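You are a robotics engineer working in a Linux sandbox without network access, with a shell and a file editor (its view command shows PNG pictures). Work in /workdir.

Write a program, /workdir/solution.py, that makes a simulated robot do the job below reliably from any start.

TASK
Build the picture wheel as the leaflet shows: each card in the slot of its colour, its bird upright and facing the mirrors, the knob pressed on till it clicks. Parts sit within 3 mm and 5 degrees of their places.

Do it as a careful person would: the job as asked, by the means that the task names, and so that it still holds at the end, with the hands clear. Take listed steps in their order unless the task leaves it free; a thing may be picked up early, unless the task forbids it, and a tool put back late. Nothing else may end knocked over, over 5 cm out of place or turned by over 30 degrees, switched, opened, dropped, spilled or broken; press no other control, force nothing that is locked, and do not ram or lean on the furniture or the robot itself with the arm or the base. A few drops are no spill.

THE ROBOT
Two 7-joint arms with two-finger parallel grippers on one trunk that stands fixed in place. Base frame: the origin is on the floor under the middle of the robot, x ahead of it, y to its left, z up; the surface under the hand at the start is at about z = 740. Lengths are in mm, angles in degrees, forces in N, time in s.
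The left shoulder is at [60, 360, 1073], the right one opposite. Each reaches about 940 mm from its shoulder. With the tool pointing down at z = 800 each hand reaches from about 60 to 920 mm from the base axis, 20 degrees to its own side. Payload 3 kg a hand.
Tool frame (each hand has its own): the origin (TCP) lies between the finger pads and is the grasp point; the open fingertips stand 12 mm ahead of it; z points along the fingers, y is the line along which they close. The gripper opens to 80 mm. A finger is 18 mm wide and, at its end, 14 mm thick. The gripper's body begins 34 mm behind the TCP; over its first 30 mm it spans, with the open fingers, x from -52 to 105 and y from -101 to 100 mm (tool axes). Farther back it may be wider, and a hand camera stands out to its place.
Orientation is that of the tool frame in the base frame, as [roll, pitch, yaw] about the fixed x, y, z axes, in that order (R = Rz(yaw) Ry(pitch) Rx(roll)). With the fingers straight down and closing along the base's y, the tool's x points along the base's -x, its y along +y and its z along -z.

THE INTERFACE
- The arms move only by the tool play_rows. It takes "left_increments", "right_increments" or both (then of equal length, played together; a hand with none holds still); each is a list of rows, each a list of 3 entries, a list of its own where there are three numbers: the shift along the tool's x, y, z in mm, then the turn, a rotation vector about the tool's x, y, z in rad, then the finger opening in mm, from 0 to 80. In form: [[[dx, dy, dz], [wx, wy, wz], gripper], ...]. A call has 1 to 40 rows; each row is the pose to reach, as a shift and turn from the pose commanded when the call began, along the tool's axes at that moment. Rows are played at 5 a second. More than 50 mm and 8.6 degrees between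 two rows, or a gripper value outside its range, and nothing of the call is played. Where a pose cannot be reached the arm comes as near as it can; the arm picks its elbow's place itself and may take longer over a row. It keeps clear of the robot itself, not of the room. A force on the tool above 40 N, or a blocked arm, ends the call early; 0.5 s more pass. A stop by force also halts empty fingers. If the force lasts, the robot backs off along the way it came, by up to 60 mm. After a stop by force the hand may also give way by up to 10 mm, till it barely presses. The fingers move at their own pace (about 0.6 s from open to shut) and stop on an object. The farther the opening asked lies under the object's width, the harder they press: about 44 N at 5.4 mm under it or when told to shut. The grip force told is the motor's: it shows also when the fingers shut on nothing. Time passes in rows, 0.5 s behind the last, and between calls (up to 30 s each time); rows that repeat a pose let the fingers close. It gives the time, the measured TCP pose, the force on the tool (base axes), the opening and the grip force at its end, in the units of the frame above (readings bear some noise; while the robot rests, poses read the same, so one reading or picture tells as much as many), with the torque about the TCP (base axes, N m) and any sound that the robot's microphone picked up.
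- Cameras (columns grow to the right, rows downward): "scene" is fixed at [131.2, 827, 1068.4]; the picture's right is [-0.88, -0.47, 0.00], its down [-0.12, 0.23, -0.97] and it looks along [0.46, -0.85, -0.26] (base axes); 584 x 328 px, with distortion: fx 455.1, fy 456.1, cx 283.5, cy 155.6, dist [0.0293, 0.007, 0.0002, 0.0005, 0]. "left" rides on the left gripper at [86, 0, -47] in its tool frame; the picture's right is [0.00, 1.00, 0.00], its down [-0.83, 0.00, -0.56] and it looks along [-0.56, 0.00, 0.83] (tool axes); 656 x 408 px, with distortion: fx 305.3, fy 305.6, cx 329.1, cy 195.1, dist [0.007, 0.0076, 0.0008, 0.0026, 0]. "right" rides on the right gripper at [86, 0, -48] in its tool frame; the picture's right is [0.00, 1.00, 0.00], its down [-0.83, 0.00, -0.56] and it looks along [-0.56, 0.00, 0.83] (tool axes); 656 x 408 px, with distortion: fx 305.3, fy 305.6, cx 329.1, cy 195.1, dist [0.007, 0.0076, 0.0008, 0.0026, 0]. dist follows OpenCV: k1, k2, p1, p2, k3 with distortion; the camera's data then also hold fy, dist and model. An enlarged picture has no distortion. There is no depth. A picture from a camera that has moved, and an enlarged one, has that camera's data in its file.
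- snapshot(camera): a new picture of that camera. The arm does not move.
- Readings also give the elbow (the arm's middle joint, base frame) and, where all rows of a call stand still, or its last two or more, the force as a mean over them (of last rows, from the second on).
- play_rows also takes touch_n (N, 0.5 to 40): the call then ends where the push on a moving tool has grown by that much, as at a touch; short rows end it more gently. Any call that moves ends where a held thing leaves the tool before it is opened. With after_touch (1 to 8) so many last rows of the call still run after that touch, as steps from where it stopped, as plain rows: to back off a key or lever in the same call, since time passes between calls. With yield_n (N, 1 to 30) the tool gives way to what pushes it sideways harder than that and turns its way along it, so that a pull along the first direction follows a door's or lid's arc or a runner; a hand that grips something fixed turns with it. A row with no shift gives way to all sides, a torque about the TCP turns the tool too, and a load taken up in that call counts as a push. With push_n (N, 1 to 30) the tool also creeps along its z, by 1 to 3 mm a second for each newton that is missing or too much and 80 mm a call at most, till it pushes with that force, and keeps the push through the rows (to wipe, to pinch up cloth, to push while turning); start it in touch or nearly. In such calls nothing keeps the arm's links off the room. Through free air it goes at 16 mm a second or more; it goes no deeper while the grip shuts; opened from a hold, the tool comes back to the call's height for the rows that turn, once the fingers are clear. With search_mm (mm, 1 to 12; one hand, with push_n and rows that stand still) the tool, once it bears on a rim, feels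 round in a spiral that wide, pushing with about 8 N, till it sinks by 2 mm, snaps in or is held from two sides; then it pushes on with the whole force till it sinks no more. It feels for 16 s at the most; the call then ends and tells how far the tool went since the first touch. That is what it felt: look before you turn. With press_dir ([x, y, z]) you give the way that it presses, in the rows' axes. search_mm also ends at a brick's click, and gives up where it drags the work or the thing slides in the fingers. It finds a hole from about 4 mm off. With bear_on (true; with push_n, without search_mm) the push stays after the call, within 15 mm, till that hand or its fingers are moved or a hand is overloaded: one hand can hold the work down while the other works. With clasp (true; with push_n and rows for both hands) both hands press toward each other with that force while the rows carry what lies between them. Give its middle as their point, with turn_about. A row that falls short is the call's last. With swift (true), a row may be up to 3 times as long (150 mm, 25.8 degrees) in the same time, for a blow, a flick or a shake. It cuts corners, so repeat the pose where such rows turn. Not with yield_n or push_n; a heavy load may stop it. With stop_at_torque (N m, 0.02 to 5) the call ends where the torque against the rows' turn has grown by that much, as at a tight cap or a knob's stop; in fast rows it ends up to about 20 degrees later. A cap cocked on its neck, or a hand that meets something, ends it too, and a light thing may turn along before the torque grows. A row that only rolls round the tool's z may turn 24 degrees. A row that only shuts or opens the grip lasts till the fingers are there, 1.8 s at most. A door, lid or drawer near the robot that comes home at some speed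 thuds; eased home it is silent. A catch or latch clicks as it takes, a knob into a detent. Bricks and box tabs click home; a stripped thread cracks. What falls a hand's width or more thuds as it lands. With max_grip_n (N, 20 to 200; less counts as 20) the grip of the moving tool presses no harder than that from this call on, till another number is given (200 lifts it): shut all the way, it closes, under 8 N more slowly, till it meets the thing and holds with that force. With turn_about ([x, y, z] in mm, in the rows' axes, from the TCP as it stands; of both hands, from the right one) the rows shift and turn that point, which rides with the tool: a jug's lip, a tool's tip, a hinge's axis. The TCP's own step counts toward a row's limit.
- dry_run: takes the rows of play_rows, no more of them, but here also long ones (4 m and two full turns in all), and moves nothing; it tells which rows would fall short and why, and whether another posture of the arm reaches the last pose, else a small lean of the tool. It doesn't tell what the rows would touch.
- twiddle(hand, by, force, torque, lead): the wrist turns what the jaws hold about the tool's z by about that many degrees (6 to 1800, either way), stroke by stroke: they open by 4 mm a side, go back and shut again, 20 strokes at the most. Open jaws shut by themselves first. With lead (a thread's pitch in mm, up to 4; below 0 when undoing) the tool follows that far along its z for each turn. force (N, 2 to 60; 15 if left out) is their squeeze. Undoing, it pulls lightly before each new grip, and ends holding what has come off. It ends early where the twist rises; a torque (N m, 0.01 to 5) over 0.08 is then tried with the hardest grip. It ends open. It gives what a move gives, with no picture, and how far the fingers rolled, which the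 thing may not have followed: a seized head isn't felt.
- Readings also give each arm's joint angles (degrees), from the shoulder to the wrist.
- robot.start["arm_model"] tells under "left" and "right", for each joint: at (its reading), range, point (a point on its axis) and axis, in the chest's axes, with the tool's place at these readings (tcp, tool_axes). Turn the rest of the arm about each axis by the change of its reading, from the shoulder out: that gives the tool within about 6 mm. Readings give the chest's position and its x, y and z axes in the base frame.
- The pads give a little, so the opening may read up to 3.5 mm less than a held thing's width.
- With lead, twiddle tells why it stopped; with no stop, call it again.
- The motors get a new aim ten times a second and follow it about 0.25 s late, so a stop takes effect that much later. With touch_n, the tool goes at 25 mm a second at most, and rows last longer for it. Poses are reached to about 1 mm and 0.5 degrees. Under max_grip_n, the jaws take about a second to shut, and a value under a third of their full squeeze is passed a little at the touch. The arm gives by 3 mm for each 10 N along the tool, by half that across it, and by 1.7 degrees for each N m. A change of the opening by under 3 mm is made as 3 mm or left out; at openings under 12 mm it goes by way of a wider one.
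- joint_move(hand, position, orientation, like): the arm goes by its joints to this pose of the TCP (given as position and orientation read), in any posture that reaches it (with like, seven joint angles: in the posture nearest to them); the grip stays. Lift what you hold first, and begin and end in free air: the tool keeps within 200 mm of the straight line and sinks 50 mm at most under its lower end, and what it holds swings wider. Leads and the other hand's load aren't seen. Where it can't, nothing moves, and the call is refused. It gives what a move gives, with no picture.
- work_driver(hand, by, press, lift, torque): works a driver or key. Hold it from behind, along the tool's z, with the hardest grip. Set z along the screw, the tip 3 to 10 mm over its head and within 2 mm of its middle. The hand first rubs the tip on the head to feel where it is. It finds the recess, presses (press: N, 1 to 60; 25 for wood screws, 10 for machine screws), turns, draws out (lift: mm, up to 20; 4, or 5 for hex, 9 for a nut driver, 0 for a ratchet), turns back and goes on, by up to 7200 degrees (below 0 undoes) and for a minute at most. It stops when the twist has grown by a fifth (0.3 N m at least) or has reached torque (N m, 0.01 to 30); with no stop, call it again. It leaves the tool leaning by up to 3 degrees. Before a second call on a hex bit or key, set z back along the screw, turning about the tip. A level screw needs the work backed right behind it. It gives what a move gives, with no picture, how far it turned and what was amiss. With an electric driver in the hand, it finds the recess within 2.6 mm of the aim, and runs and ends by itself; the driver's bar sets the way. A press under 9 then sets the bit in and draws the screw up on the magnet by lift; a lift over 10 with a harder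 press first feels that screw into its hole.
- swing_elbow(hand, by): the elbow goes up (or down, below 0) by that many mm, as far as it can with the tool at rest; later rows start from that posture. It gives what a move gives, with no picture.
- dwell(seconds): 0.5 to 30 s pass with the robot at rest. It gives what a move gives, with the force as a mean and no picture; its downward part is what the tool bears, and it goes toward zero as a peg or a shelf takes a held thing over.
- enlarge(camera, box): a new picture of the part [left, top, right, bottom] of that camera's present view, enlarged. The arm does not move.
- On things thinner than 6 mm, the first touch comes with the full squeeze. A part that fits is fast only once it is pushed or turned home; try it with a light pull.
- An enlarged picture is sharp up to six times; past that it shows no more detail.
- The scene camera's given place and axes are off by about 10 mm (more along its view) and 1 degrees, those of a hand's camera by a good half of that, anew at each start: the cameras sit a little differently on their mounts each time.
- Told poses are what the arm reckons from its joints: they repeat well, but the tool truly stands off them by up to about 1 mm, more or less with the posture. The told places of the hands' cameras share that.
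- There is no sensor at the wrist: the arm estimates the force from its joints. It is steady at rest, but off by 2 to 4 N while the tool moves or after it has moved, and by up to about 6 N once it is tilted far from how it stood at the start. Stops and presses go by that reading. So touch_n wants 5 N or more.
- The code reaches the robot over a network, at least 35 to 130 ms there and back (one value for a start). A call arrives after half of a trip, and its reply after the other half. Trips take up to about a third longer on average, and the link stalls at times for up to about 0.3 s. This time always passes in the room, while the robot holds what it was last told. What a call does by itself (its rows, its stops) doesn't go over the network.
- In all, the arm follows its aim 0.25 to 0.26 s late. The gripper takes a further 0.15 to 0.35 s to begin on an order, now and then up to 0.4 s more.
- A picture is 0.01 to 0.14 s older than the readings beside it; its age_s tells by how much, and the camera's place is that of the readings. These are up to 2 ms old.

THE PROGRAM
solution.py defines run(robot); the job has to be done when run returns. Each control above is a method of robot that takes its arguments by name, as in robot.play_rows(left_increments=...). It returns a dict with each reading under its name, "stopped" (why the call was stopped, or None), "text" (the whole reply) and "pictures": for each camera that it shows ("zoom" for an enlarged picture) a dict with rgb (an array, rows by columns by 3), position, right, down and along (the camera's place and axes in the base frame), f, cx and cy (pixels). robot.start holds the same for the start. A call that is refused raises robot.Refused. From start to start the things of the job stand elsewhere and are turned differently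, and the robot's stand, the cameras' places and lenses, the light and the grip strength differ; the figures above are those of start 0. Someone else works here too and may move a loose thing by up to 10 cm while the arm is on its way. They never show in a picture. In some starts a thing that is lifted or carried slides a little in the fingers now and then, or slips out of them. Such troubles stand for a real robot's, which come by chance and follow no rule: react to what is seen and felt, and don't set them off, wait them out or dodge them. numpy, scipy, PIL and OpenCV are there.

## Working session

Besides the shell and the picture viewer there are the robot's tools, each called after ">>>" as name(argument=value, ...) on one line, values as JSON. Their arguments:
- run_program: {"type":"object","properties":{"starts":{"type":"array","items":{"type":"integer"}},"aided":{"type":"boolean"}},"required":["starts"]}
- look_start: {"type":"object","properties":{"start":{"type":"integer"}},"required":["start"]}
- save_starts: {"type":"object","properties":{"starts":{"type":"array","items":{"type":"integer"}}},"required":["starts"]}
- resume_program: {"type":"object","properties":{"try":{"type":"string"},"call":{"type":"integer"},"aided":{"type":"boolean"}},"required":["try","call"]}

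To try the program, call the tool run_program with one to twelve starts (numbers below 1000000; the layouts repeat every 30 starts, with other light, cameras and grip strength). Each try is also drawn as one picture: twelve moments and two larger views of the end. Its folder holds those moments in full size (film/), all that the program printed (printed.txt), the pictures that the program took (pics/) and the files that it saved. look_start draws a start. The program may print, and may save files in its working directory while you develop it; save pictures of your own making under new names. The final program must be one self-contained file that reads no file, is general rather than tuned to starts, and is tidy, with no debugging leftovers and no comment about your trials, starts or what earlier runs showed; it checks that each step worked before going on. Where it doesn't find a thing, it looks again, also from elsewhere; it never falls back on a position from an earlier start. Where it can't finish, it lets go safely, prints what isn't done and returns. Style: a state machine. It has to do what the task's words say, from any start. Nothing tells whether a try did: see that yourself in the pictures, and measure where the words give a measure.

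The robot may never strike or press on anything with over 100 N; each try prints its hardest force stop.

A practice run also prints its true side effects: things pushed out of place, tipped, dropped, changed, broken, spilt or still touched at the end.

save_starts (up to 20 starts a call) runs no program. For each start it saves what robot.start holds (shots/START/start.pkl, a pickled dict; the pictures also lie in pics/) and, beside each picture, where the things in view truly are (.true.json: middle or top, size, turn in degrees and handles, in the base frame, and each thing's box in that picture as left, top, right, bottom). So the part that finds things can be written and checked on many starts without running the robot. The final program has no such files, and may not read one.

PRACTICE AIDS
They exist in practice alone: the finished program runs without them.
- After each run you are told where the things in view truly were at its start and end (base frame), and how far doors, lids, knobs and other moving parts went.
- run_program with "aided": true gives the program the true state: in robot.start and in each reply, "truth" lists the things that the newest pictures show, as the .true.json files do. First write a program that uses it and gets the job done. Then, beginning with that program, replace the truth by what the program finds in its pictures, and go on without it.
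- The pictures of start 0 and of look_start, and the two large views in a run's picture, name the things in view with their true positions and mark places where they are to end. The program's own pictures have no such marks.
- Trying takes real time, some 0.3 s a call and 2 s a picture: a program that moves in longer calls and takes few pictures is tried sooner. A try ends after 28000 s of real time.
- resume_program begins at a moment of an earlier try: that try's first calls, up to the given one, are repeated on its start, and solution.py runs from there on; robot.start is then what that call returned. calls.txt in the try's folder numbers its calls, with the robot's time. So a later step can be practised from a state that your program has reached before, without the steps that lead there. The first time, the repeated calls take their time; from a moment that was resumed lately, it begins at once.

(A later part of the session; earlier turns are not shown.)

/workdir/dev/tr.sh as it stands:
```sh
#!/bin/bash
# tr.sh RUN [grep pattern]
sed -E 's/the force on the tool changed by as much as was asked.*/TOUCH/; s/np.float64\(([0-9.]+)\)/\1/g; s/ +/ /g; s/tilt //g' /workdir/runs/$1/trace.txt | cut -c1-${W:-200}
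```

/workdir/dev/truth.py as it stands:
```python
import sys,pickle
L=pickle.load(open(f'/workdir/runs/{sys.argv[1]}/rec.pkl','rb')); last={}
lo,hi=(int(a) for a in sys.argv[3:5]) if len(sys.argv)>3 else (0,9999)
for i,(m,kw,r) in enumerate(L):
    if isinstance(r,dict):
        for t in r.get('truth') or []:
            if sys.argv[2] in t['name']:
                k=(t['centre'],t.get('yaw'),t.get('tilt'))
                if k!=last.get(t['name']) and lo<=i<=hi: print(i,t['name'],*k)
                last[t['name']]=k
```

>>> resume_program(try="015_start3", call=365, aided=true)

```text
start 3: the program ran to its end; ended at 680 s after 71 calls; force stops 0; side effects: none; picture: runs/023_start3/film.png
truly, at the start (base frame, mm): walnut wheel foot middle [485.0, 90.0, 799.0], turned -63.0 degrees; brass bearing middle [485.0, 319.0, 753.0], turned -91.0 degrees; slotted platter middle [620.0, 316.0, 762.0], turned -46.0 degrees; mirror drum middle [651.0, -201.0, 779.0], turned -151.0 degrees; red bird card middle [562.0, -189.0, 774.0], turned -89.0 degrees; orange bird card middle [493.0, -245.0, 774.0], turned -89.0 degrees; yellow bird card middle [564.0, -297.0, 774.0], turned -89.0 degrees; green bird card middle [491.0, -137.0, 774.0], turned -89.0 degrees; teal bird card middle [494.0, -299.0, 774.0], turned -89.0 degrees; blue bird card middle [563.0, -243.0, 774.0], turned -89.0 degrees; purple bird card middle [492.0, -191.0, 774.0], turned -89.0 degrees; pink bird card middle [561.0, -135.0, 774.0], turned -89.0 degrees; ball knob middle [705.0, -382.0, 751.0], turned -104.0 degrees; bird card board middle [587.0, -216.0, 748.0], turned -89.0 degrees; platter board middle [585.0, 317.0, 750.0], turned -91.0 degrees
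truly, at the end (base frame, mm): walnut wheel foot middle [485.0, 90.0, 799.0], turned -63.0 degrees; brass bearing middle [485.0, 90.0, 775.0], turned -66.0 degrees; slotted platter middle [484.0, 90.0, 794.0], turned 155.0 degrees; mirror drum middle [485.0, 90.0, 817.0], turned -69.0 degrees; red bird card middle [454.0, 27.0, 812.0], turned 154.0 degrees; orange bird card middle [418.0, 67.0, 812.0], turned 110.0 degrees; yellow bird card middle [421.0, 120.0, 812.0], turned 65.0 degrees; green bird card middle [461.0, 156.0, 812.0], turned 20.0 degrees; teal bird card middle [514.0, 153.0, 812.0], turned -25.0 degrees; blue bird card middle [550.0, 113.0, 812.0], turned -70.0 degrees; purple bird card middle [547.0, 60.0, 812.0], turned -115.0 degrees; pink bird card middle [508.0, 24.0, 812.0], turned -160.0 degrees; ball knob middle [485.0, 90.0, 861.0], turned -165.0 degrees; platter board middle [585.0, 317.0, 750.0], turned -91.0 degrees; bird card board middle [589.0, -216.0, 748.0], turned -89.0 degrees
The picture wheel is built.
calls 72 clock 680.4 cpu 4
```

```bash
cd /workdir && for r in 021_start4 022_start0 023_start3; do W=170 dev/tr.sh $r | grep -E "meeting|took|TROUBLE|grasp at|hole.*score 0.[4-9]|hole.*score 1|load moved|reach|stopped"; echo; done; python dev/build.py
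```

```text
 hole [-3.8 -0.2 9.3] alpha 158 score 0.94 157
 grasp at [ 640.1 -292.9 758. ] yaw 5 lean 0
 took right 22.6 [-0.2, 1.0, 1.9] [22.9, 38.7, -14.9, 116.6, 20.7, 27.1, -12.0]
 meeting: giver yaw 86 lean 80, taker yaw -176 lean 80 alpha 158 -> 2
 load moved 0.8 hold [-0.8 0.1 6.9] lean 157.7 REL [-0.4 3.1 2.5] q [0.84]
 took left 22.6 [-0.9, -1.8, -1.4] [122.6, -81.2, -95.7, 145.4, 12.6, 3.5, -187.1]
 load moved 2.5 hold [-0.8 -0.2 9.3] lean 2.4 REL [-0.1 -0.2 0.1] q [0.87]
 hole [-0.9 -8.6 -5. ] alpha 60 score 0.91 59
 load moved 1.2 hold [-1.2 -0.1 9.5] lean 7.4 REL [-0.3 0.3 -1.3] q [0.91, 0.83]
 #38 left [371.4, -9.2, 870.7] F [-0.4, -0.5, -1.3] w 22.0 stopped in row 4 (left hand): TOUCH

 hole [-7.7 6.1 -1.9] alpha 79 score 0.51 78
 grasp at [ 386.7 -160. 758.2] yaw -5 lean 12
 took right 21.8 [-1.3, 1.3, 0.4] [-4.1, 24.2, 24.3, 148.2, -97.5, 14.4, 118.8]
 meeting: giver yaw -8 lean 70, taker yaw -71 lean 70 alpha 89 -> 133
 load moved 1.4 hold [-1. 0.8 7.7] lean 89.0 REL [ 1.9 -0.3 0.2] q [0.73]
 took left 22.2 [-0.8, 0.0, -0.1] [39.4, 0.8, -7.7, 141.9, 117.1, 46.9, -140.5]
 meeting: giver yaw -180 lean 65, taker yaw -265 lean 65 alpha 133 -> 4
 load moved 0.6 hold [-0.4 0.3 6.7] lean 132.8 REL [-1. 0.7 0.1] q [0.76]
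 took right 22.0 [3.1, -0.4, 1.8] [67.1, 7.1, -41.5, 134.9, 90.8, 62.1, -134.1]
 load moved 1.7 hold [0.9 0.8 5.8] lean 3.9 REL [ 0.1 -0.5 0.3] q [0.88]
 hole [-0.2 9.5 -3.2] alpha 72 score 0.88 68
 load moved 0.7 hold [0.7 0.7 6.3] lean 6.2 REL [ 1.2 -0.2 -0.7] q [0.97, 0.88]

 hole [ 2.7 -7.9 5.5] alpha 123 score 0.52 117
 grasp at [ 704.7 -382.5 759.6] yaw 20 lean 0
 took right 22.9 [-1.4, 0.1, 0.4] [4.6, 44.5, -6.7, 102.3, 8.6, 33.8, -27.5]
 meeting: giver yaw 27 lean 69, taker yaw -117 lean 69 alpha 123 -> 3
 load moved 0.6 hold [0.2 0.2 6.5] lean 123.4 REL [ 2.5 -0.3 1.6] q [0.86]
 took left 22.1 [0.1, -1.5, 0.3] [43.6, -1.1, -8.4, 143.0, 128.0, 39.6, -197.7]
 load moved 1.3 hold [1.2 0.4 6.9] lean 3.5 REL [ 1.4 0.2 -0.4] q [0.9]
 hole [-0.4 -8.9 -4.5] alpha 63 score 0.87 61
 load moved 1.3 hold [0.3 0.2 7.4] lean 3.1 REL [ 1.5 0.1 -0.8] q [0.91, 0.82]
 #40 left [485.4, 89.2, 871.5] F [-0.3, -0.5, 1.5] w 22.1 stopped in row 4 (left hand): TOUCH

1707 lines
```

>>> run_program(starts=[14,19,26,27,1,5,6,7,9,10,11,12], aided=true)

```text
start 14: the program ran to its end; ended at 227 s after 141 calls; force stops 0; side effects: none; picture: runs/024_start14/film.png
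truly, at the start (base frame, mm): walnut wheel foot middle [566.0, 17.0, 799.0], turned 173.0 degrees; brass bearing middle [586.0, 431.0, 753.0], turned -78.0 degrees; slotted platter middle [733.0, 346.0, 762.0], turned -49.0 degrees; mirror drum middle [797.0, -109.0, 778.0], turned 110.0 degrees; red bird card middle [689.0, -194.0, 774.0], turned -93.0 degrees; orange bird card middle [616.0, -245.0, 774.0], turned -93.0 degrees; yellow bird card middle [683.0, -302.0, 774.0], turned -93.0 degrees; green bird card middle [622.0, -137.0, 774.0], turned -93.0 degrees; teal bird card middle [613.0, -299.0, 774.0], turned -93.0 degrees; blue bird card middle [686.0, -248.0, 774.0], turned -93.0 degrees; purple bird card middle [619.0, -191.0, 774.0], turned -93.0 degrees; pink bird card middle [692.0, -141.0, 774.0], turned -93.0 degrees; ball knob middle [544.0, -286.0, 751.0], turned 148.0 degrees; bird card board middle [712.0, -223.0, 748.0], turned -93.0 degrees; platter board middle [698.0, 349.0, 750.0], turned -94.0 degrees
truly, at the end (base frame, mm): walnut wheel foot middle [566.0, 17.0, 799.0], turned 173.0 degrees; brass bearing middle [566.0, 17.0, 775.0], turned 0.0 degrees; slotted platter middle [566.0, 17.0, 794.0], turned -22.0 degrees; mirror drum middle [823.0, -55.0, 771.0], turned 98.0 degrees; red bird card middle [689.0, -194.0, 774.0], turned -93.0 degrees; orange bird card middle [616.0, -245.0, 774.0], turned -93.0 degrees; yellow bird card middle [683.0, -302.0, 774.0], turned -93.0 degrees; green bird card middle [622.0, -137.0, 774.0], turned -93.0 degrees; teal bird card middle [613.0, -299.0, 774.0], turned -93.0 degrees; blue bird card middle [686.0, -248.0, 774.0], turned -93.0 degrees; purple bird card middle [619.0, -191.0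, 774.0], turned -93.0 degrees; pink bird card middle [692.0, -141.0, 774.0], turned -93.0 degrees; ball knob middle [544.0, -286.0, 751.0], turned 148.0 degrees; platter board middle [698.0, 349.0, 750.0], turned -94.0 degrees
drum: the drum is not where it was
drum: the right hand did not get where it should
drum: the right hand did not get where it should
drum: the right hand did not get where it should
drum: the right hand did not get where it should
drum: the right hand did not get where it should
drum: the right hand did not get where it should
drum: the right hand did not get where it should
drum: the right hand did not get where it should
drum: the right hand did not get where it should
Not done: drum, red, orange, yellow, green, teal, blue, purple, pink, knob
calls 142 clock 227.2 cpu 11

start 19: the program ran to its end; ended at 693 s after 438 calls; force stops 0; side effects: none; picture: runs/024_start19/film.png
truly, at the start (base frame, mm): walnut wheel foot middle [617.0, -73.0, 799.0], turned 37.0 degrees; brass bearing middle [592.0, 303.0, 753.0], turned -31.0 degrees; slotted platter middle [727.0, 216.0, 762.0], turned -61.0 degrees; mirror drum middle [809.0, -240.0, 779.0], turned 70.0 degrees; red bird card middle [655.0, -283.0, 774.0], turned -90.0 degrees; orange bird card middle [585.0, -337.0, 774.0], turned -90.0 degrees; yellow bird card middle [655.0, -391.0, 774.0], turned -90.0 degrees; green bird card middle [585.0, -229.0, 774.0], turned -90.0 degrees; teal bird card middle [585.0, -391.0, 774.0], turned -90.0 degrees; blue bird card middle [655.0, -337.0, 774.0], turned -90.0 degrees; purple bird card middle [585.0, -283.0, 774.0], turned -90.0 degrees; pink bird card middle [655.0, -229.0, 774.0], turned -90.0 degrees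; ball knob middle [799.0, -430.0, 752.0], turned -112.0 degrees; platter board middle [694.0, 226.0, 750.0], turned -106.0 degrees
truly, at the end (base frame, mm): walnut wheel foot middle [617.0, -74.0, 799.0], turned 37.0 degrees; brass bearing middle [616.0, -74.0, 775.0], turned 57.0 degrees; slotted platter middle [617.0, -73.0, 794.0], turned 155.0 degrees; mirror drum middle [616.0, -73.0, 817.0], turned 157.0 degrees; red bird card middle [588.0, -137.0, 812.0], turned 155.0 degrees; orange bird card middle [551.0, -98.0, 812.0], turned 111.0 degrees; yellow bird card middle [553.0, -45.0, 812.0], turned 65.0 degrees; green bird card middle [592.0, -8.0, 812.0], turned 20.0 degrees; teal bird card middle [646.0, -10.0, 812.0], turned -24.0 degrees; blue bird card middle [682.0, -49.0, 812.0], turned -70.0 degrees; purple bird card middle [680.0, -103.0, 812.0], turned -115.0 degrees; pink bird card middle [641.0, -139.0, 812.0], turned -160.0 degrees; ball knob middle [617.0, -74.0, 861.0], turned 144.0 degrees; bird card board middle [678.0, -309.0, 748.0], turned -91.0 degrees
orange: the orange is not where it was
orange: the orange is not where it was
The picture wheel is built.
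calls 439 clock 692.5 cpu 43

start 26: the program ran to its end; ended at 617 s after 426 calls; force stops 0; side effects: none; picture: runs/024_start26/film.png
truly, at the start (base frame, mm): walnut wheel foot middle [572.0, 44.0, 799.0], turned 82.0 degrees; brass bearing middle [420.0, 341.0, 753.0], turned -98.0 degrees; slotted platter middle [554.0, 322.0, 762.0], turned -53.0 degrees; mirror drum middle [590.0, -185.0, 779.0], turned -135.0 degrees; red bird card middle [520.0, -192.0, 774.0], turned -90.0 degrees; orange bird card middle [450.0, -246.0, 774.0], turned -90.0 degrees; yellow bird card middle [520.0, -300.0, 774.0], turned -90.0 degrees; green bird card middle [450.0, -138.0, 774.0], turned -90.0 degrees; teal bird card middle [450.0, -300.0, 774.0], turned -90.0 degrees; blue bird card middle [520.0, -246.0, 774.0], turned -90.0 degrees; purple bird card middle [450.0, -192.0, 774.0], turned -90.0 degrees; pink bird card middle [520.0, -138.0, 774.0], turned -90.0 degrees; ball knob middle [395.0, -342.0, 751.0], turned -120.0 degrees; picture wheel leaflet middle [841.0, 136.0, 873.0], turned -100.0 degrees; bird card board middle [545.0, -219.0, 748.0], turned -90.0 degrees
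truly, at the end (base frame, mm): walnut wheel foot middle [572.0, 43.0, 799.0], turned 82.0 degrees; slotted platter middle [572.0, 44.0, 794.0], turned 154.0 degrees; mirror drum middle [571.0, 44.0, 817.0], turned 20.0 degrees; red bird card middle [540.0, -19.0, 812.0], turned 153.0 degrees; orange bird card middle [505.0, 22.0, 812.0], turned 109.0 degrees; yellow bird card middle [509.0, 75.0, 812.0], turned 63.0 degrees; green bird card middle [549.0, 110.0, 812.0], turned 19.0 degrees; teal bird card middle [603.0, 106.0, 812.0], turned -26.0 degrees; blue bird card middle [638.0, 66.0, 812.0], turned -71.0 degrees; purple bird card middle [634.0, 13.0, 812.0], turned -117.0 degrees; pink bird card middle [594.0, -22.0, 812.0], turned -161.0 degrees; ball knob middle [571.0, 500.0, 751.0], turned -37.0 degrees; platter board middle [519.0, 327.0, 750.0], turned -98.0 degrees; orange t-shirt middle [845.0, 544.0, 746.0], its own corners (two of the hem, then the upper outer ends) [[1073.0, 467.0, 742.0], [1071.0, 471.0, 756.0], [744.0, 548.0, 749.0], [733.0, 566.0, 748.0]], the middle of its top edge [641.0, 628.0, 749.0], 47% lying open; bird card board middle [544.0, -219.0, 748.0], turned -90.0 degrees; picture wheel leaflet middle [841.0, 136.0, 873.0], turned -100.0 degrees
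knob: the right hand did not get where it should
knob: the right hand did not get where it should
knob: the right hand did not get where it should
knob: the right hand did not get where it should
knob: the right hand did not get where it should
knob: the right hand did not get where it should
knob: the right hand did not get where it should
knob: the right hand did not get where it should
knob: the right hand did not get where it should
knob: the right hand did not get where it should
knob: the right hand did not get where it should
Not done: knob
calls 427 clock 617.4 cpu 34

start 27: the program ran to its end; ended at 923 s after 575 calls; force stops 0; side effects: none; picture: runs/024_start27/film.png
truly, at the start (base frame, mm): walnut wheel foot middle [440.0, 74.0, 799.0], turned -63.0 degrees; brass bearing middle [476.0, 368.0, 753.0], turned 91.0 degrees; slotted platter middle [598.0, 367.0, 762.0], turned 84.0 degrees; mirror drum middle [582.0, -127.0, 779.0], turned 155.0 degrees; red bird card middle [430.0, -188.0, 774.0], turned -91.0 degrees; orange bird card middle [359.0, -241.0, 774.0], turned -91.0 degrees; yellow bird card middle [428.0, -296.0, 774.0], turned -91.0 degrees; green bird card middle [360.0, -133.0, 774.0], turned -91.0 degrees; teal bird card middle [358.0, -295.0, 774.0], turned -91.0 degrees; blue bird card middle [429.0, -242.0, 774.0], turned -91.0 degrees; purple bird card middle [360.0, -187.0, 774.0], turned -91.0 degrees; pink bird card middle [430.0, -134.0, 774.0], turned -91.0 degrees; ball knob middle [361.0, -361.0, 751.0], turned -117.0 degrees; picture wheel leaflet middle [852.0, -15.0, 873.0], turned -90.0 degrees; bird card board middle [454.0, -215.0, 748.0], turned -91.0 degrees
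truly, at the end (base frame, mm): walnut wheel foot middle [440.0, 74.0, 799.0], turned -63.0 degrees; slotted platter middle [440.0, 75.0, 794.0], turned 156.0 degrees; mirror drum middle [441.0, 74.0, 817.0], turned -69.0 degrees; red bird card middle [411.0, 11.0, 812.0], turned 155.0 degrees; orange bird card middle [375.0, 50.0, 812.0], turned 110.0 degrees; yellow bird card middle [379.0, 103.0, 812.0], turned 66.0 degrees; green bird card middle [416.0, 140.0, 812.0], turned 20.0 degrees; teal bird card middle [358.0, -295.0, 774.0], turned -91.0 degrees; blue bird card middle [429.0, -242.0, 774.0], turned -91.0 degrees; purple bird card middle [360.0, -187.0, 774.0], turned -91.0 degrees; pink bird card middle [430.0, -134.0, 774.0], turned -91.0 degrees; ball knob middle [361.0, -361.0, 751.0], turned -117.0 degrees; platter board middle [473.0, 351.0, 750.0], turned -91.0 degrees; bird card board middle [454.0, -215.0, 748.0], turned -91.0 degrees
orange: the orange is nowhere to be seen
orange: the orange is nowhere to be seen
orange: the orange is nowhere to be seen
orange: the orange is nowhere to be seen
orange: the orange is nowhere to be seen
teal: the teal is nowhere to be seen
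teal: the teal is nowhere to be seen
teal: the teal is nowhere to be seen
teal: the teal is nowhere to be seen
teal: the teal is nowhere to be seen
teal: the teal is nowhere to be seen
teal: the teal is nowhere to be seen
teal: the teal is nowhere to be seen
teal: the teal is nowhere to be seen
teal: the teal is nowhere to be seen
Not done: teal, blue, purple, pink, knob
calls 576 clock 923.1 cpu 40

start 1: the program ran to its end; ended at 712 s after 445 calls; force stops 0; side effects: none; picture: runs/024_start1/film.png
truly, at the start (base frame, mm): walnut wheel foot middle [632.0, 30.0, 799.0], turned 137.0 degrees; brass bearing middle [506.0, 381.0, 753.0], turned 83.0 degrees; slotted platter middle [644.0, 289.0, 762.0], turned -55.0 degrees; mirror drum middle [698.0, -277.0, 779.0], turned 170.0 degrees; red bird card middle [578.0, -249.0, 774.0], turned -98.0 degrees; orange bird card middle [501.0, -293.0, 774.0], turned -98.0 degrees; yellow bird card middle [563.0, -356.0, 774.0], turned -98.0 degrees; green bird card middle [516.0, -186.0, 774.0], turned -98.0 degrees; teal bird card middle [493.0, -346.0, 774.0], turned -98.0 degrees; blue bird card middle [570.0, -303.0, 774.0], turned -98.0 degrees; purple bird card middle [508.0, -239.0, 774.0], turned -98.0 degrees; pink bird card middle [585.0, -196.0, 774.0], turned -98.0 degrees; ball knob middle [633.0, -333.0, 759.0], turned -125.0 degrees; bird card board middle [599.0, -279.0, 748.0], turned -98.0 degrees; platter board middle [610.0, 294.0, 750.0], turned -100.0 degrees
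truly, at the end (base frame, mm): walnut wheel foot middle [632.0, 29.0, 799.0], turned 138.0 degrees; brass bearing middle [632.0, 29.0, 775.0], turned 172.0 degrees; slotted platter middle [632.0, 29.0, 794.0], turned -23.0 degrees; mirror drum middle [632.0, 29.0, 817.0], turned 157.0 degrees; red bird card middle [659.0, 94.0, 812.0], turned -23.0 degrees; orange bird card middle [501.0, -293.0, 774.0], turned -98.0 degrees; yellow bird card middle [563.0, -356.0, 774.0], turned -98.0 degrees; green bird card middle [516.0, -186.0, 774.0], turned -98.0 degrees; teal bird card middle [493.0, -346.0, 774.0], turned -98.0 degrees; blue bird card middle [570.0, -303.0, 774.0], turned -98.0 degrees; purple bird card middle [508.0, -239.0, 774.0], turned -98.0 degrees; pink bird card middle [585.0, -196.0, 774.0], turned -98.0 degrees; ball knob middle [633.0, -333.0, 759.0], turned -125.0 degrees; platter board middle [610.0, 294.0, 750.0], turned -100.0 degrees; bird card board middle [599.0, -279.0, 748.0], turned -98.0 degrees
orange: the orange is nowhere to be seen
orange: the orange is nowhere to be seen
orange: the orange is nowhere to be seen
orange: the orange is nowhere to be seen
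orange: the orange is nowhere to be seen
orange: the orange is nowhere to be seen
orange: the orange is nowhere to be seen
orange: the orange is nowhere to be seen
orange: the orange is nowhere to be seen
orange: the orange is nowhere to be seen
Not done: orange, yellow, green, teal, blue, purple, pink, knob
calls 446 clock 711.8 cpu 29

start 5: the program ran to its end; ended at 624 s after 396 calls; force stops 0; side effects: none; picture: runs/024_start5/film.png
truly, at the start (base frame, mm): walnut wheel foot middle [518.0, 30.0, 799.0], turned -124.0 degrees; brass bearing middle [419.0, 358.0, 753.0], turned -105.0 degrees; slotted platter middle [549.0, 322.0, 762.0], turned -60.0 degrees; mirror drum middle [551.0, -103.0, 779.0], turned 1.0 degrees; red bird card middle [495.0, -178.0, 774.0], turned -89.0 degrees; orange bird card middle [426.0, -233.0, 774.0], turned -89.0 degrees; yellow bird card middle [497.0, -286.0, 774.0], turned -89.0 degrees; green bird card middle [424.0, -125.0, 774.0], turned -89.0 degrees; teal bird card middle [427.0, -287.0, 774.0], turned -89.0 degrees; blue bird card middle [496.0, -232.0, 774.0], turned -89.0 degrees; purple bird card middle [425.0, -179.0, 774.0], turned -89.0 degrees; pink bird card middle [494.0, -124.0, 774.0], turned -89.0 degrees; ball knob middle [584.0, -326.0, 751.0], turned 90.0 degrees; bird card board middle [520.0, -204.0, 748.0], turned -89.0 degrees; platter board middle [516.0, 332.0, 750.0], turned -105.0 degrees
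truly, at the end (base frame, mm): walnut wheel foot middle [518.0, 30.0, 799.0], turned -124.0 degrees; brass bearing middle [518.0, 30.0, 775.0], turned -59.0 degrees; slotted platter middle [518.0, 30.0, 794.0], turned 157.0 degrees; mirror drum middle [518.0, 30.0, 817.0], turned 23.0 degrees; red bird card middle [490.0, -35.0, 812.0], turned 157.0 degrees; orange bird card middle [453.0, 4.0, 812.0], turned 112.0 degrees; yellow bird card middle [454.0, 57.0, 812.0], turned 67.0 degrees; green bird card middle [492.0, 94.0, 812.0], turned 22.0 degrees; teal bird card middle [545.0, 94.0, 812.0], turned -23.0 degrees; blue bird card middle [583.0, 56.0, 812.0], turned -68.0 degrees; purple bird card middle [582.0, 3.0, 812.0], turned -113.0 degrees; pink bird card middle [544.0, -35.0, 812.0], turned -158.0 degrees; ball knob middle [518.0, 30.0, 861.0], turned -1.0 degrees; platter board middle [516.0, 332.0, 750.0], turned -105.0 degrees; bird card board middle [519.0, -204.0, 748.0], turned -89.0 degrees
The picture wheel is built.
calls 397 clock 624.2 cpu 33

start 6: the program ran to its end; ended at 645 s after 416 calls; force stops 0; side effects: none; picture: runs/024_start6/film.png
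truly, at the start (base frame, mm): walnut wheel foot middle [604.0, -21.0, 799.0], turned 2.0 degrees; brass bearing middle [459.0, 214.0, 753.0], turned -120.0 degrees; slotted platter middle [623.0, 213.0, 762.0], turned -43.0 degrees; mirror drum middle [681.0, -288.0, 779.0], turned 18.0 degrees; red bird card middle [544.0, -260.0, 774.0], turned -82.0 degrees; orange bird card middle [482.0, -323.0, 774.0], turned -82.0 degrees; yellow bird card middle [558.0, -367.0, 774.0], turned -82.0 degrees; green bird card middle [467.0, -216.0, 774.0], turned -82.0 degrees; teal bird card middle [489.0, -376.0, 774.0], turned -82.0 degrees; blue bird card middle [551.0, -313.0, 774.0], turned -82.0 degrees; purple bird card middle [474.0, -269.0, 774.0], turned -82.0 degrees; pink bird card middle [536.0, -206.0, 774.0], turned -82.0 degrees; ball knob middle [702.0, -375.0, 759.0], turned 30.0 degrees; platter board middle [588.0, 211.0, 750.0], turned -88.0 degrees; picture wheel leaflet middle [932.0, -19.0, 873.0], turned -85.0 degrees; bird card board middle [572.0, -283.0, 748.0], turned -82.0 degrees
truly, at the end (base frame, mm): walnut wheel foot middle [604.0, -21.0, 799.0], turned 2.0 degrees; slotted platter middle [605.0, -21.0, 794.0], turned 154.0 degrees; mirror drum middle [604.0, -21.0, 817.0], turned 110.0 degrees; red bird card middle [573.0, -83.0, 812.0], turned 153.0 degrees; orange bird card middle [538.0, -43.0, 812.0], turned 108.0 degrees; yellow bird card middle [542.0, 10.0, 812.0], turned 63.0 degrees; green bird card middle [582.0, 45.0, 812.0], turned 19.0 degrees; teal bird card middle [636.0, 42.0, 812.0], turned -26.0 degrees; blue bird card middle [671.0, 1.0, 812.0], turned -71.0 degrees; purple bird card middle [668.0, -52.0, 812.0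], turned -117.0 degrees; pink bird card middle [627.0, -87.0, 812.0], turned -162.0 degrees; ball knob middle [604.0, -21.0, 861.0], turned -7.0 degrees; bird card board middle [573.0, -283.0, 748.0], turned -82.0 degrees; platter board middle [588.0, 211.0, 750.0], turned -88.0 degrees
The picture wheel is built.
calls 417 clock 644.5 cpu 35

start 7: the program ran to its end; ended at 702 s after 431 calls; force stops 0; side effects: none; picture: runs/024_start7/film.png
truly, at the start (base frame, mm): walnut wheel foot middle [428.0, 14.0, 799.0], turned -47.0 degrees; brass bearing middle [429.0, 329.0, 753.0], turned 18.0 degrees; slotted platter middle [586.0, 312.0, 762.0], turned -39.0 degrees; mirror drum middle [655.0, -59.0, 771.0], turned -84.0 degrees; red bird card middle [505.0, -183.0, 774.0], turned -90.0 degrees; orange bird card middle [435.0, -237.0, 774.0], turned -90.0 degrees; yellow bird card middle [505.0, -291.0, 774.0], turned -90.0 degrees; green bird card middle [435.0, -129.0, 774.0], turned -90.0 degrees; teal bird card middle [435.0, -291.0, 774.0], turned -90.0 degrees; blue bird card middle [505.0, -237.0, 774.0], turned -90.0 degrees; purple bird card middle [435.0, -183.0, 774.0], turned -90.0 degrees; pink bird card middle [505.0, -129.0, 774.0], turned -90.0 degrees; ball knob middle [671.0, -320.0, 751.0], turned 73.0 degrees; bird card board middle [530.0, -210.0, 748.0], turned -90.0 degrees
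truly, at the end (base frame, mm): walnut wheel foot middle [428.0, 14.0, 799.0], turned -47.0 degrees; brass bearing middle [428.0, 14.0, 775.0], turned 83.0 degrees; slotted platter middle [428.0, 14.0, 794.0], turned 152.0 degrees; mirror drum middle [428.0, 14.0, 817.0], turned 62.0 degrees; red bird card middle [396.0, -48.0, 812.0], turned 152.0 degrees; orange bird card middle [361.0, -7.0, 812.0], turned 107.0 degrees; yellow bird card middle [366.0, 46.0, 812.0], turned 62.0 degrees; green bird card middle [407.0, 81.0, 812.0], turned 17.0 degrees; teal bird card middle [461.0, 76.0, 812.0], turned -27.0 degrees; blue bird card middle [495.0, 35.0, 812.0], turned -73.0 degrees; purple bird card middle [491.0, -18.0, 812.0], turned -118.0 degrees; pink bird card middle [450.0, -53.0, 812.0], turned -163.0 degrees; ball knob middle [428.0, 14.0, 861.0], turned 83.0 degrees; platter board middle [551.0, 308.0, 750.0], turned -84.0 degrees; bird card board middle [529.0, -210.0, 748.0], turned -90.0 degrees
yellow: the yellow did not go in
The picture wheel is built.
calls 432 clock 701.8 cpu 41

start 9: the program ran to its end; ended at 905 s after 524 calls; force stops 0; side effects: none; picture: runs/024_start9/film.png
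truly, at the start (base frame, mm): walnut wheel foot middle [372.0, 26.0, 799.0], turned 91.0 degrees; brass bearing middle [361.0, 343.0, 753.0], turned -44.0 degrees; slotted platter middle [531.0, 315.0, 762.0], turned -32.0 degrees; mirror drum middle [606.0, -91.0, 777.0], turned -154.0 degrees; red bird card middle [464.0, -187.0, 774.0], turned -90.0 degrees; orange bird card middle [394.0, -241.0, 774.0], turned -90.0 degrees; yellow bird card middle [464.0, -295.0, 774.0], turned -90.0 degrees; green bird card middle [394.0, -133.0, 774.0], turned -90.0 degrees; teal bird card middle [394.0, -295.0, 774.0], turned -90.0 degrees; blue bird card middle [464.0, -241.0, 774.0], turned -90.0 degrees; purple bird card middle [394.0, -187.0, 774.0], turned -90.0 degrees; pink bird card middle [464.0, -133.0, 774.0], turned -90.0 degrees; ball knob middle [615.0, -260.0, 759.0], turned -121.0 degrees; bird card board middle [489.0, -214.0, 748.0], turned -90.0 degrees; platter board middle [497.0, 307.0, 750.0], turned -77.0 degrees; picture wheel leaflet middle [852.0, -7.0, 873.0], turned -87.0 degrees
truly, at the end (base frame, mm): walnut wheel foot middle [372.0, 26.0, 799.0], turned 91.0 degrees; brass bearing middle [361.0, 343.0, 753.0], turned -44.0 degrees; slotted platter middle [531.0, 315.0, 762.0], turned -32.0 degrees; mirror drum middle [606.0, -91.0, 777.0], turned -154.0 degrees; red bird card middle [464.0, -187.0, 774.0], turned -90.0 degrees; orange bird card middle [394.0, -241.0, 774.0], turned -90.0 degrees; yellow bird card middle [464.0, -295.0, 774.0], turned -90.0 degrees; green bird card middle [394.0, -133.0, 774.0], turned -90.0 degrees; teal bird card middle [394.0, -295.0, 774.0], turned -90.0 degrees; blue bird card middle [464.0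, -241.0, 774.0], turned -90.0 degrees; purple bird card middle [394.0, -187.0, 774.0], turned -90.0 degrees; pink bird card middle [464.0, -133.0, 774.0], turned -90.0 degrees; ball knob middle [615.0, -260.0, 759.0], turned -121.0 degrees; platter board middle [497.0, 307.0, 750.0], turned -77.0 degrees; bird card board middle [489.0, -214.0, 748.0], turned -90.0 degrees
bearing: the bearing is nowhere to be seen
bearing: the bearing is nowhere to be seen
bearing: the bearing is nowhere to be seen
bearing: the bearing is nowhere to be seen
bearing: the bearing is nowhere to be seen
bearing: the bearing is nowhere to be seen
bearing: the bearing is nowhere to be seen
bearing: the bearing is nowhere to be seen
bearing: the bearing is nowhere to be seen
bearing: the bearing is nowhere to be seen
Not done: bearing, platter, drum, red, orange, yellow, green, teal, blue, purple, pink, knob
calls 525 clock 905.4 cpu 62

start 10: the program ran to its end; ended at 282 s after 178 calls; force stops 0; side effects: none; picture: runs/024_start10/film.png
truly, at the start (base frame, mm): walnut wheel foot middle [662.0, 4.0, 799.0], turned 25.0 degrees; brass bearing middle [596.0, 436.0, 753.0], turned 95.0 degrees; slotted platter middle [738.0, 339.0, 762.0], turned -50.0 degrees; mirror drum middle [809.0, -223.0, 779.0], turned -142.0 degrees; red bird card middle [680.0, -180.0, 774.0], turned -92.0 degrees; orange bird card middle [608.0, -231.0, 774.0], turned -92.0 degrees; yellow bird card middle [677.0, -288.0, 774.0], turned -92.0 degrees; green bird card middle [612.0, -123.0, 774.0], turned -92.0 degrees; teal bird card middle [607.0, -285.0, 774.0], turned -92.0 degrees; blue bird card middle [678.0, -234.0, 774.0], turned -92.0 degrees; purple bird card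 middle [610.0, -177.0, 774.0], turned -92.0 degrees; pink bird card middle [682.0, -126.0, 774.0], turned -92.0 degrees; ball knob middle [557.0, -292.0, 751.0], turned -32.0 degrees; platter board middle [703.0, 342.0, 750.0], turned -95.0 degrees; bird card board middle [704.0, -208.0, 748.0], turned -92.0 degrees
truly, at the end (base frame, mm): walnut wheel foot middle [732.0, 22.0, 799.0], turned 24.0 degrees; brass bearing middle [732.0, 22.0, 775.0], turned 97.0 degrees; slotted platter middle [732.0, 21.0, 794.0], turned -23.0 degrees; mirror drum middle [732.0, 21.0, 817.0], turned -158.0 degrees; red bird card middle [711.0, -413.0, 766.0], turned -180.0 degrees; orange bird card middle [608.0, -231.0, 774.0], turned -92.0 degrees; yellow bird card middle [677.0, -288.0, 774.0], turned -92.0 degrees; green bird card middle [612.0, -123.0, 774.0], turned -92.0 degrees; teal bird card middle [607.0, -285.0, 774.0], turned -92.0 degrees; blue bird card middle [678.0, -234.0, 774.0], turned -92.0 degrees; purple bird card middle [610.0, -177.0, 774.0], turned -92.0 degrees; pink bird card middle [682.0, -126.0, 774.0], turned -92.0 degrees; ball knob middle [557.0, -292.0, 751.0], turned -32.0 degrees; platter board middle [703.0, 342.0, 750.0], turned -95.0 degrees
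foot: the right camera could not be calibrated
red: the right hand did not get where it should
red: the right hand did not get where it should
red: the right hand did not get where it should
red: the right hand did not get where it should
red: the right hand did not get where it should
red: the right hand did not get where it should
red: the right hand did not get where it should
red: the right hand did not get where it should
red: the right hand did not get where it should
red: the right hand did not get where it should
Not done: red, orange, yellow, green, teal, blue, purple, pink, knob
calls 179 clock 281.9 cpu 11

start 11: the program ran to its end; ended at 633 s after 410 calls; force stops 0; side effects: none; picture: runs/024_start11/film.png
truly, at the start (base frame, mm): walnut wheel foot middle [501.0, 96.0, 799.0], turned -97.0 degrees; brass bearing middle [458.0, 369.0, 753.0], turned 31.0 degrees; slotted platter middle [625.0, 334.0, 762.0], turned -42.0 degrees; mirror drum middle [693.0, -132.0, 779.0], turned 45.0 degrees; red bird card middle [556.0, -198.0, 774.0], turned -94.0 degrees; orange bird card middle [482.0, -246.0, 774.0], turned -94.0 degrees; yellow bird card middle [548.0, -306.0, 774.0], turned -94.0 degrees; green bird card middle [490.0, -139.0, 774.0], turned -94.0 degrees; teal bird card middle [478.0, -300.0, 774.0], turned -94.0 degrees; blue bird card middle [552.0, -252.0, 774.0], turned -94.0 degrees; purple bird card middle [486.0, -193.0, 774.0], turned -94.0 degrees; pink bird card middle [560.0, -144.0, 774.0], turned -94.0 degrees; ball knob middle [623.0, -277.0, 759.0], turned -113.0 degrees; bird card board middle [579.0, -227.0, 748.0], turned -94.0 degrees; platter board middle [590.0, 332.0, 750.0], turned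 -87.0 degrees
truly, at the end (base frame, mm): walnut wheel foot middle [502.0, 96.0, 799.0], turned -97.0 degrees; brass bearing middle [502.0, 96.0, 775.0], turned 67.0 degrees; slotted platter middle [501.0, 96.0, 794.0], turned 154.0 degrees; mirror drum middle [501.0, 96.0, 817.0], turned -161.0 degrees; red bird card middle [470.0, 33.0, 812.0], turned 154.0 degrees; orange bird card middle [435.0, 74.0, 812.0], turned 109.0 degrees; yellow bird card middle [438.0, 127.0, 812.0], turned 63.0 degrees; green bird card middle [479.0, 162.0, 812.0], turned 19.0 degrees; teal bird card middle [532.0, 159.0, 812.0], turned -27.0 degrees; blue bird card middle [568.0, 118.0, 812.0], turned -71.0 degrees; purple bird card middle [564.0, 64.0, 812.0], turned -116.0 degrees; pink bird card middle [523.0, 29.0, 812.0], turned -162.0 degrees; ball knob middle [502.0, 96.0, 861.0], turned 165.0 degrees; platter board middle [590.0, 332.0, 750.0], turned -87.0 degrees; bird card board middle [580.0, -227.0, 748.0], turned -95.0 degrees
The picture wheel is built.
calls 411 clock 632.6 cpu 40

start 12: the program ran to its end; ended at 784 s after 480 calls; force stops 0; side effects: none; picture: runs/024_start12/film.png
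truly, at the start (base frame, mm): walnut wheel foot middle [600.0, 43.0, 799.0], turned 116.0 degrees; brass bearing middle [553.0, 306.0, 753.0], turned -86.0 degrees; slotted platter middle [687.0, 314.0, 762.0], turned -42.0 degrees; mirror drum middle [775.0, -154.0, 779.0], turned -110.0 degrees; red bird card middle [645.0, -177.0, 774.0], turned -85.0 degrees; orange bird card middle [580.0, -237.0, 774.0], turned -85.0 degrees; yellow bird card middle [655.0, -284.0, 774.0], turned -85.0 degrees; green bird card middle [570.0, -129.0, 774.0], turned -85.0 degrees; teal bird card middle [585.0, -291.0, 774.0], turned -85.0 degrees; blue bird card middle [650.0, -231.0, 774.0], turned -85.0 degrees; purple bird card middle [575.0, -183.0, 774.0], turned -85.0 degrees; pink bird card middle [640.0, -123.0, 774.0], turned -85.0 degrees; ball knob middle [539.0, -149.0, 759.0], turned -140.0 degrees; platter board middle [652.0, 312.0, 750.0], turned -87.0 degrees; bird card board middle [672.0, -201.0, 748.0], turned -85.0 degrees
truly, at the end (base frame, mm): walnut wheel foot middle [600.0, 43.0, 799.0], turned 116.0 degrees; brass bearing middle [600.0, 43.0, 775.0], turned -70.0 degrees; slotted platter middle [600.0, 43.0, 794.0], turned 145.0 degrees; mirror drum middle [600.0, 43.0, 817.0], turned 9.0 degrees; red bird card middle [560.0, -14.0, 812.0], turned 144.0 degrees; orange bird card middle [531.0, 32.0, 812.0], turned 100.0 degrees; yellow bird card middle [543.0, 84.0, 812.0], turned 55.0 degrees; green bird card middle [588.0, 112.0, 812.0], turned 10.0 degrees; teal bird card middle [640.0, 100.0, 812.0], turned -35.0 degrees; blue bird card middle [669.0, 55.0, 812.0], turned -80.0 degrees; purple bird card middle [657.0, 3.0, 812.0], turned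 -126.0 degrees; pink bird card middle [611.0, -26.0, 812.0], turned -170.0 degrees; ball knob middle [600.0, 43.0, 861.0], turned -156.0 degrees; platter board middle [652.0, 312.0, 750.0], turned -87.0 degrees
knob: the fingers met something on their way to the knob
knob: the fingers met something on their way to the knob
The picture wheel is built.
calls 481 clock 783.6 cpu 43
```

```bash
cd /workdir
for s in 14 10; do echo == $s; W=170 dev/tr.sh 024_start$s | grep -v "elbow" | awk '/TROUBLE/{n++} n<3' | tail -22; done; python dev/truth.py 024_start14 drum | head -5;  python dev/truth.py 024_start10 foot | head -5
```

```text
== 14
 at seat platter q 0.78 off [-0.1 0.3 -0.3] lean 0.4 yaw 22.2 ERR [-0. 1.1 -0.3] 0/0 dyaw -0.5
[locate drum] #91 t=150
 measure drum True [ 795.4 -114.9 750.5] ERR [-1. 0.5 2.8] 12/12 dyaw -0.4 q 0.89
[grasp drum] #95 t=158
 grasp at [ 796.4 -105.4 795.5] yaw 65 lean 12
 TROUBLE the drum is not where it was #97 q [0.02]
[recover drum] #97 t=160
[locate drum] #97 t=160
 measure drum False [ 795.4 -114.9 750.5] q 0.07
 measure drum True [819.7 -54. 743.5] ERR [-2.9 1.2 3.5] 1/0 dyaw -0.1 q 0.88
[grasp drum] #105 t=174
 grasp at [820.3 -53.8 789.5] yaw 53 lean 1
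 #106 right [801.2, -55.1, 911.3] F [0.1, 0.0, 1.2] w 80.1 right hand out of reach, approached as far as the arm can: row 7 (row 7: the arm is stretched; short by 12.0 mm
 #107 right [802.1, -55.1, 902.3] F [0.9, 1.2, 0.0] w 80.1 right hand out of reach, approached as far as the arm can: row 1 (row 1: the arm is stretched; short by 20.0 mm
 TROUBLE the right hand did not get where it should #107 q [0.88]
[recover drum] #107 t=177
[locate drum] #107 t=177
 measure drum True [819.5 -53.8 743.7] ERR [-3.1 1.4 3.7] 1/0 dyaw -0.2 q 0.89
[grasp drum] #109 t=180
 grasp at [820.2 -53.6 789.7] yaw 53 lean 1
 #110 right [798.6, -54.0, 916.1] F [0.4, 0.0, 0.6] w 80.1 right hand out of reach, approached as far as the arm can: row 6 (row 6: the arm is stretched; short by 6.0 mm 
 #111 right [801.6, -54.4, 896.1] F [0.4, 1.6, -0.4] w 80.1 right hand out of reach, approached as far as the arm can: row 1 (row 1: the arm is stretched; short by 11.0 m
== 10
 lower left 0.1 F [0.3, -0.6, 3.1]
 took right 67.6 [0.8, 0.2, 1.3] [17.2, 60.8, -10.6, 64.9, 10.4, 56.3, -32.8]
[aim drum] #124 t=201
 load moved 2.2 hold [-1.5 1.3 46.7] lean 1.9 REL [ 0.5 1.6 -0.2] q [0.81, 0.85]
[insert drum] #130 t=212
 lower left 0.4 F [-1.1, 2.7, 2.8]
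[check drum] #135 t=223
 at seat drum q 0.82 off [0.9 0.7 0.4] lean 0.4 yaw 0.1 ERR [0.1 0.6 0.2] 0/0 dyaw -0.1
[locate red] #138 t=225
 measure red True [ 680.3 -179.6 747.4] ERR [ 0.5 0.5 -0.6] 1/0 dyaw 0.2 q 0.99
[grasp red] #142 t=230
 grasp at [ 680.7 -179.4 794.4] yaw 88 lean 1
 lower left 0.6 F [0.4, 0.9, 1.9]
 took right 2.3 [0.2, 0.7, 2.0] [23.2, 39.9, -7.2, 104.2, 7.4, 36.3, -76.5]
[aim red] #149 t=241
 #150 right [749.5, 57.1, 919.2] F [0.5, 1.2, 1.5] w 2.3 right hand out of reach, approached as far as the arm can: row 13 (row 13: the arm is stretched; short by 29.0 mm
 #151 right [748.3, 58.1, 919.4] F [1.8, 0.0, 0.7] w 2.3 right hand out of reach, approached as far as the arm can: row 1 (row 1: the arm is stretched; short by 30.0 mm a
 TROUBLE the right hand did not get where it should #151 q [0.87]
[recover red] #151 t=245
[aim red] #151 t=245
 #152 right [748.4, 59.7, 920.5] F [0.2, 1.5, 1.7] w 2.3 right hand out of reach, approached as far as the arm can: row 2 (row 2: the arm is stretched; short by 13.0 mm a
 #153 right [747.7, 60.5, 920.2] F [1.0, 0.5, 1.9] w 2.3 right hand out of reach, approached as far as the arm can: row 1 (row 1: the arm is stretched; short by 27.0 mm a
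0 mirror drum [797.0, -109.0, 778.0] 110.0 12
96 mirror drum [820.0, -62.0, 773.0] 98.0 2
97 mirror drum [823.0, -55.0, 771.0] 98.0 0
0 walnut wheel foot [662.0, 4.0, 799.0] 25.0 0
13 walnut wheel foot [732.0, 22.0, 799.0] 24.0 0
```

```bash
cd /workdir && for s in 26 ; do echo == $s; W=170 dev/tr.sh 024_start$s | awk '/\[locate knob/{f=1} f' | awk '/TROUBLE/{n++} n<2' | tail -32; done; for s in 27 1 9; do echo == $s; W=150 dev/tr.sh 024_start$s | grep -v elbow | awk '/TROUBLE/{n++} n<1' | tail -8; done
```

```text
== 26
[locate knob] #359 t=527
 measure knob True [ 395.1 -341.8 751.7] ERR [0.1 0.2 0.7] 0/137 q 0.98
 hole [5. 4.1 7.6] alpha 139 score 0.86 137
[grasp knob] #362 t=539
 grasp at [ 398.5 -342.4 757.8] yaw -10 lean 30
 lower left -0.3 F [0.5, -3.3, 0.5]
 took right 22.4 [0.6, -3.3, 0.7] [10.1, 22.5, -7.9, 143.9, 12.8, 44.1, 0.2]
[inspect_knob knob] #370 t=554
[hand_over knob] #370 t=554
 meeting: giver yaw -180 lean 75, taker yaw -90 lean 75 alpha 150 -> 1
 load moved 1.9 hold [-1.6 0.3 7.9] lean 150.3 REL [-2.3 -0. -0.4] q [0.71]
 lower left -0.1 F [-3.5, -0.6, -1.3]
 took left 22.6 [-7.9, -0.8, -0.9] [27.6, 6.5, -2.6, 137.6, 101.1, 63.2, -143.6]
[inspect_knob knob] #380 t=576
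 #383 right [479.6, -74.9, 1007.9] F [3.0, 1.3, 2.5] w 35.4 right hand out of reach, approached as far as the arm can: row 5 (row 5: joint 5, 6 at its end (1 is at the sh
 #384 right [478.6, -73.6, 1007.6] F [2.6, 1.8, 1.6] w 35.4 right hand out of reach, approached as far as the arm can: row 1 (row 1: joint 5, 6 at its end (1 is at the sh
 TROUBLE the right hand did not get where it should #384 q [0.9]
[recover knob] #384 t=580
[inspect_knob knob] #384 t=580
 #387 right [477.4, -73.7, 1007.0] F [4.2, 1.4, -0.5] w 35.4 right hand out of reach, approached as far as the arm can: row 2 (row 2: joint 5, 6 at its end (1 is at the s
 #388 right [476.6, -72.8, 1006.0] F [3.0, -0.1, -1.3] w 35.4 right hand out of reach, approached as far as the arm can: row 1 (row 1: joint 5, 6 at its end (1 is at the 
== 27
 measure orange False [ 283.8 -301.4 747.3] q 0.08
 #143 right [248.7, 321.0, 939.6] F [-0.1, 1.1, -0.2] w 15.2 right hand out of reach, approached as far as the arm can: row 20 (row 20: the arm would 
 #144 right [242.8, 364.6, 929.5] F [-0.2, 0.6, -1.8] w 15.2 right hand out of reach, approached as far as the arm can: row 2 (row 2: the arm would me
 measure orange False [285.7 371.7 747.3] q 0.17
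 #146 right [242.6, 364.8, 929.5] F [0.0, 0.7, -1.3] w 15.2 right hand out of reach, approached as far as the arm can: row 2 (row 2: the arm would mee
 REFUSED it found no way there; nothing moved
 measure orange False [ 268.3 -417.7 747.4] q 0.00
 measure orange False [ 254.1 -274.8 747.4] q 0.00
== 1
 lower left 0.5 F [-0.2, -1.4, 1.5]
 lower left 1.0 F [-1.2, -1.2, 2.7]
[check red] #136 t=215
 at seat red q 0.90 off [ 0.2 -0.2 0.2] lean 1.2 yaw -0.4 ERR [0.6 1. 0.4] 1/1 dyaw -0.8
[locate orange] #139 t=218
 measure orange False [ 423.1 -326.4 747.8] q 0.24
 measure orange False [ 423.3 -472.5 747.9] q 0.12
 measure orange False [ 412.8 -152.1 747.9] q 0.17
== 9
 measure bearing False [361.6 342.6 749.8] q 0.45
 measure bearing False [597.4 531.6 751.6] q 0.17
 measure bearing False [730.6 475. 770.9] q 0.20
 measure bearing False [667.3 479.7 751.4] q 0.22
 measure bearing False [699.2 481.4 743.4] q 0.20
 measure bearing False [727.7 469.5 755.5] q 0.14
 measure bearing False [363.5 346.8 742.2] q 0.62
 measure bearing False [246.5 492.2 757.8] q 0.62
```

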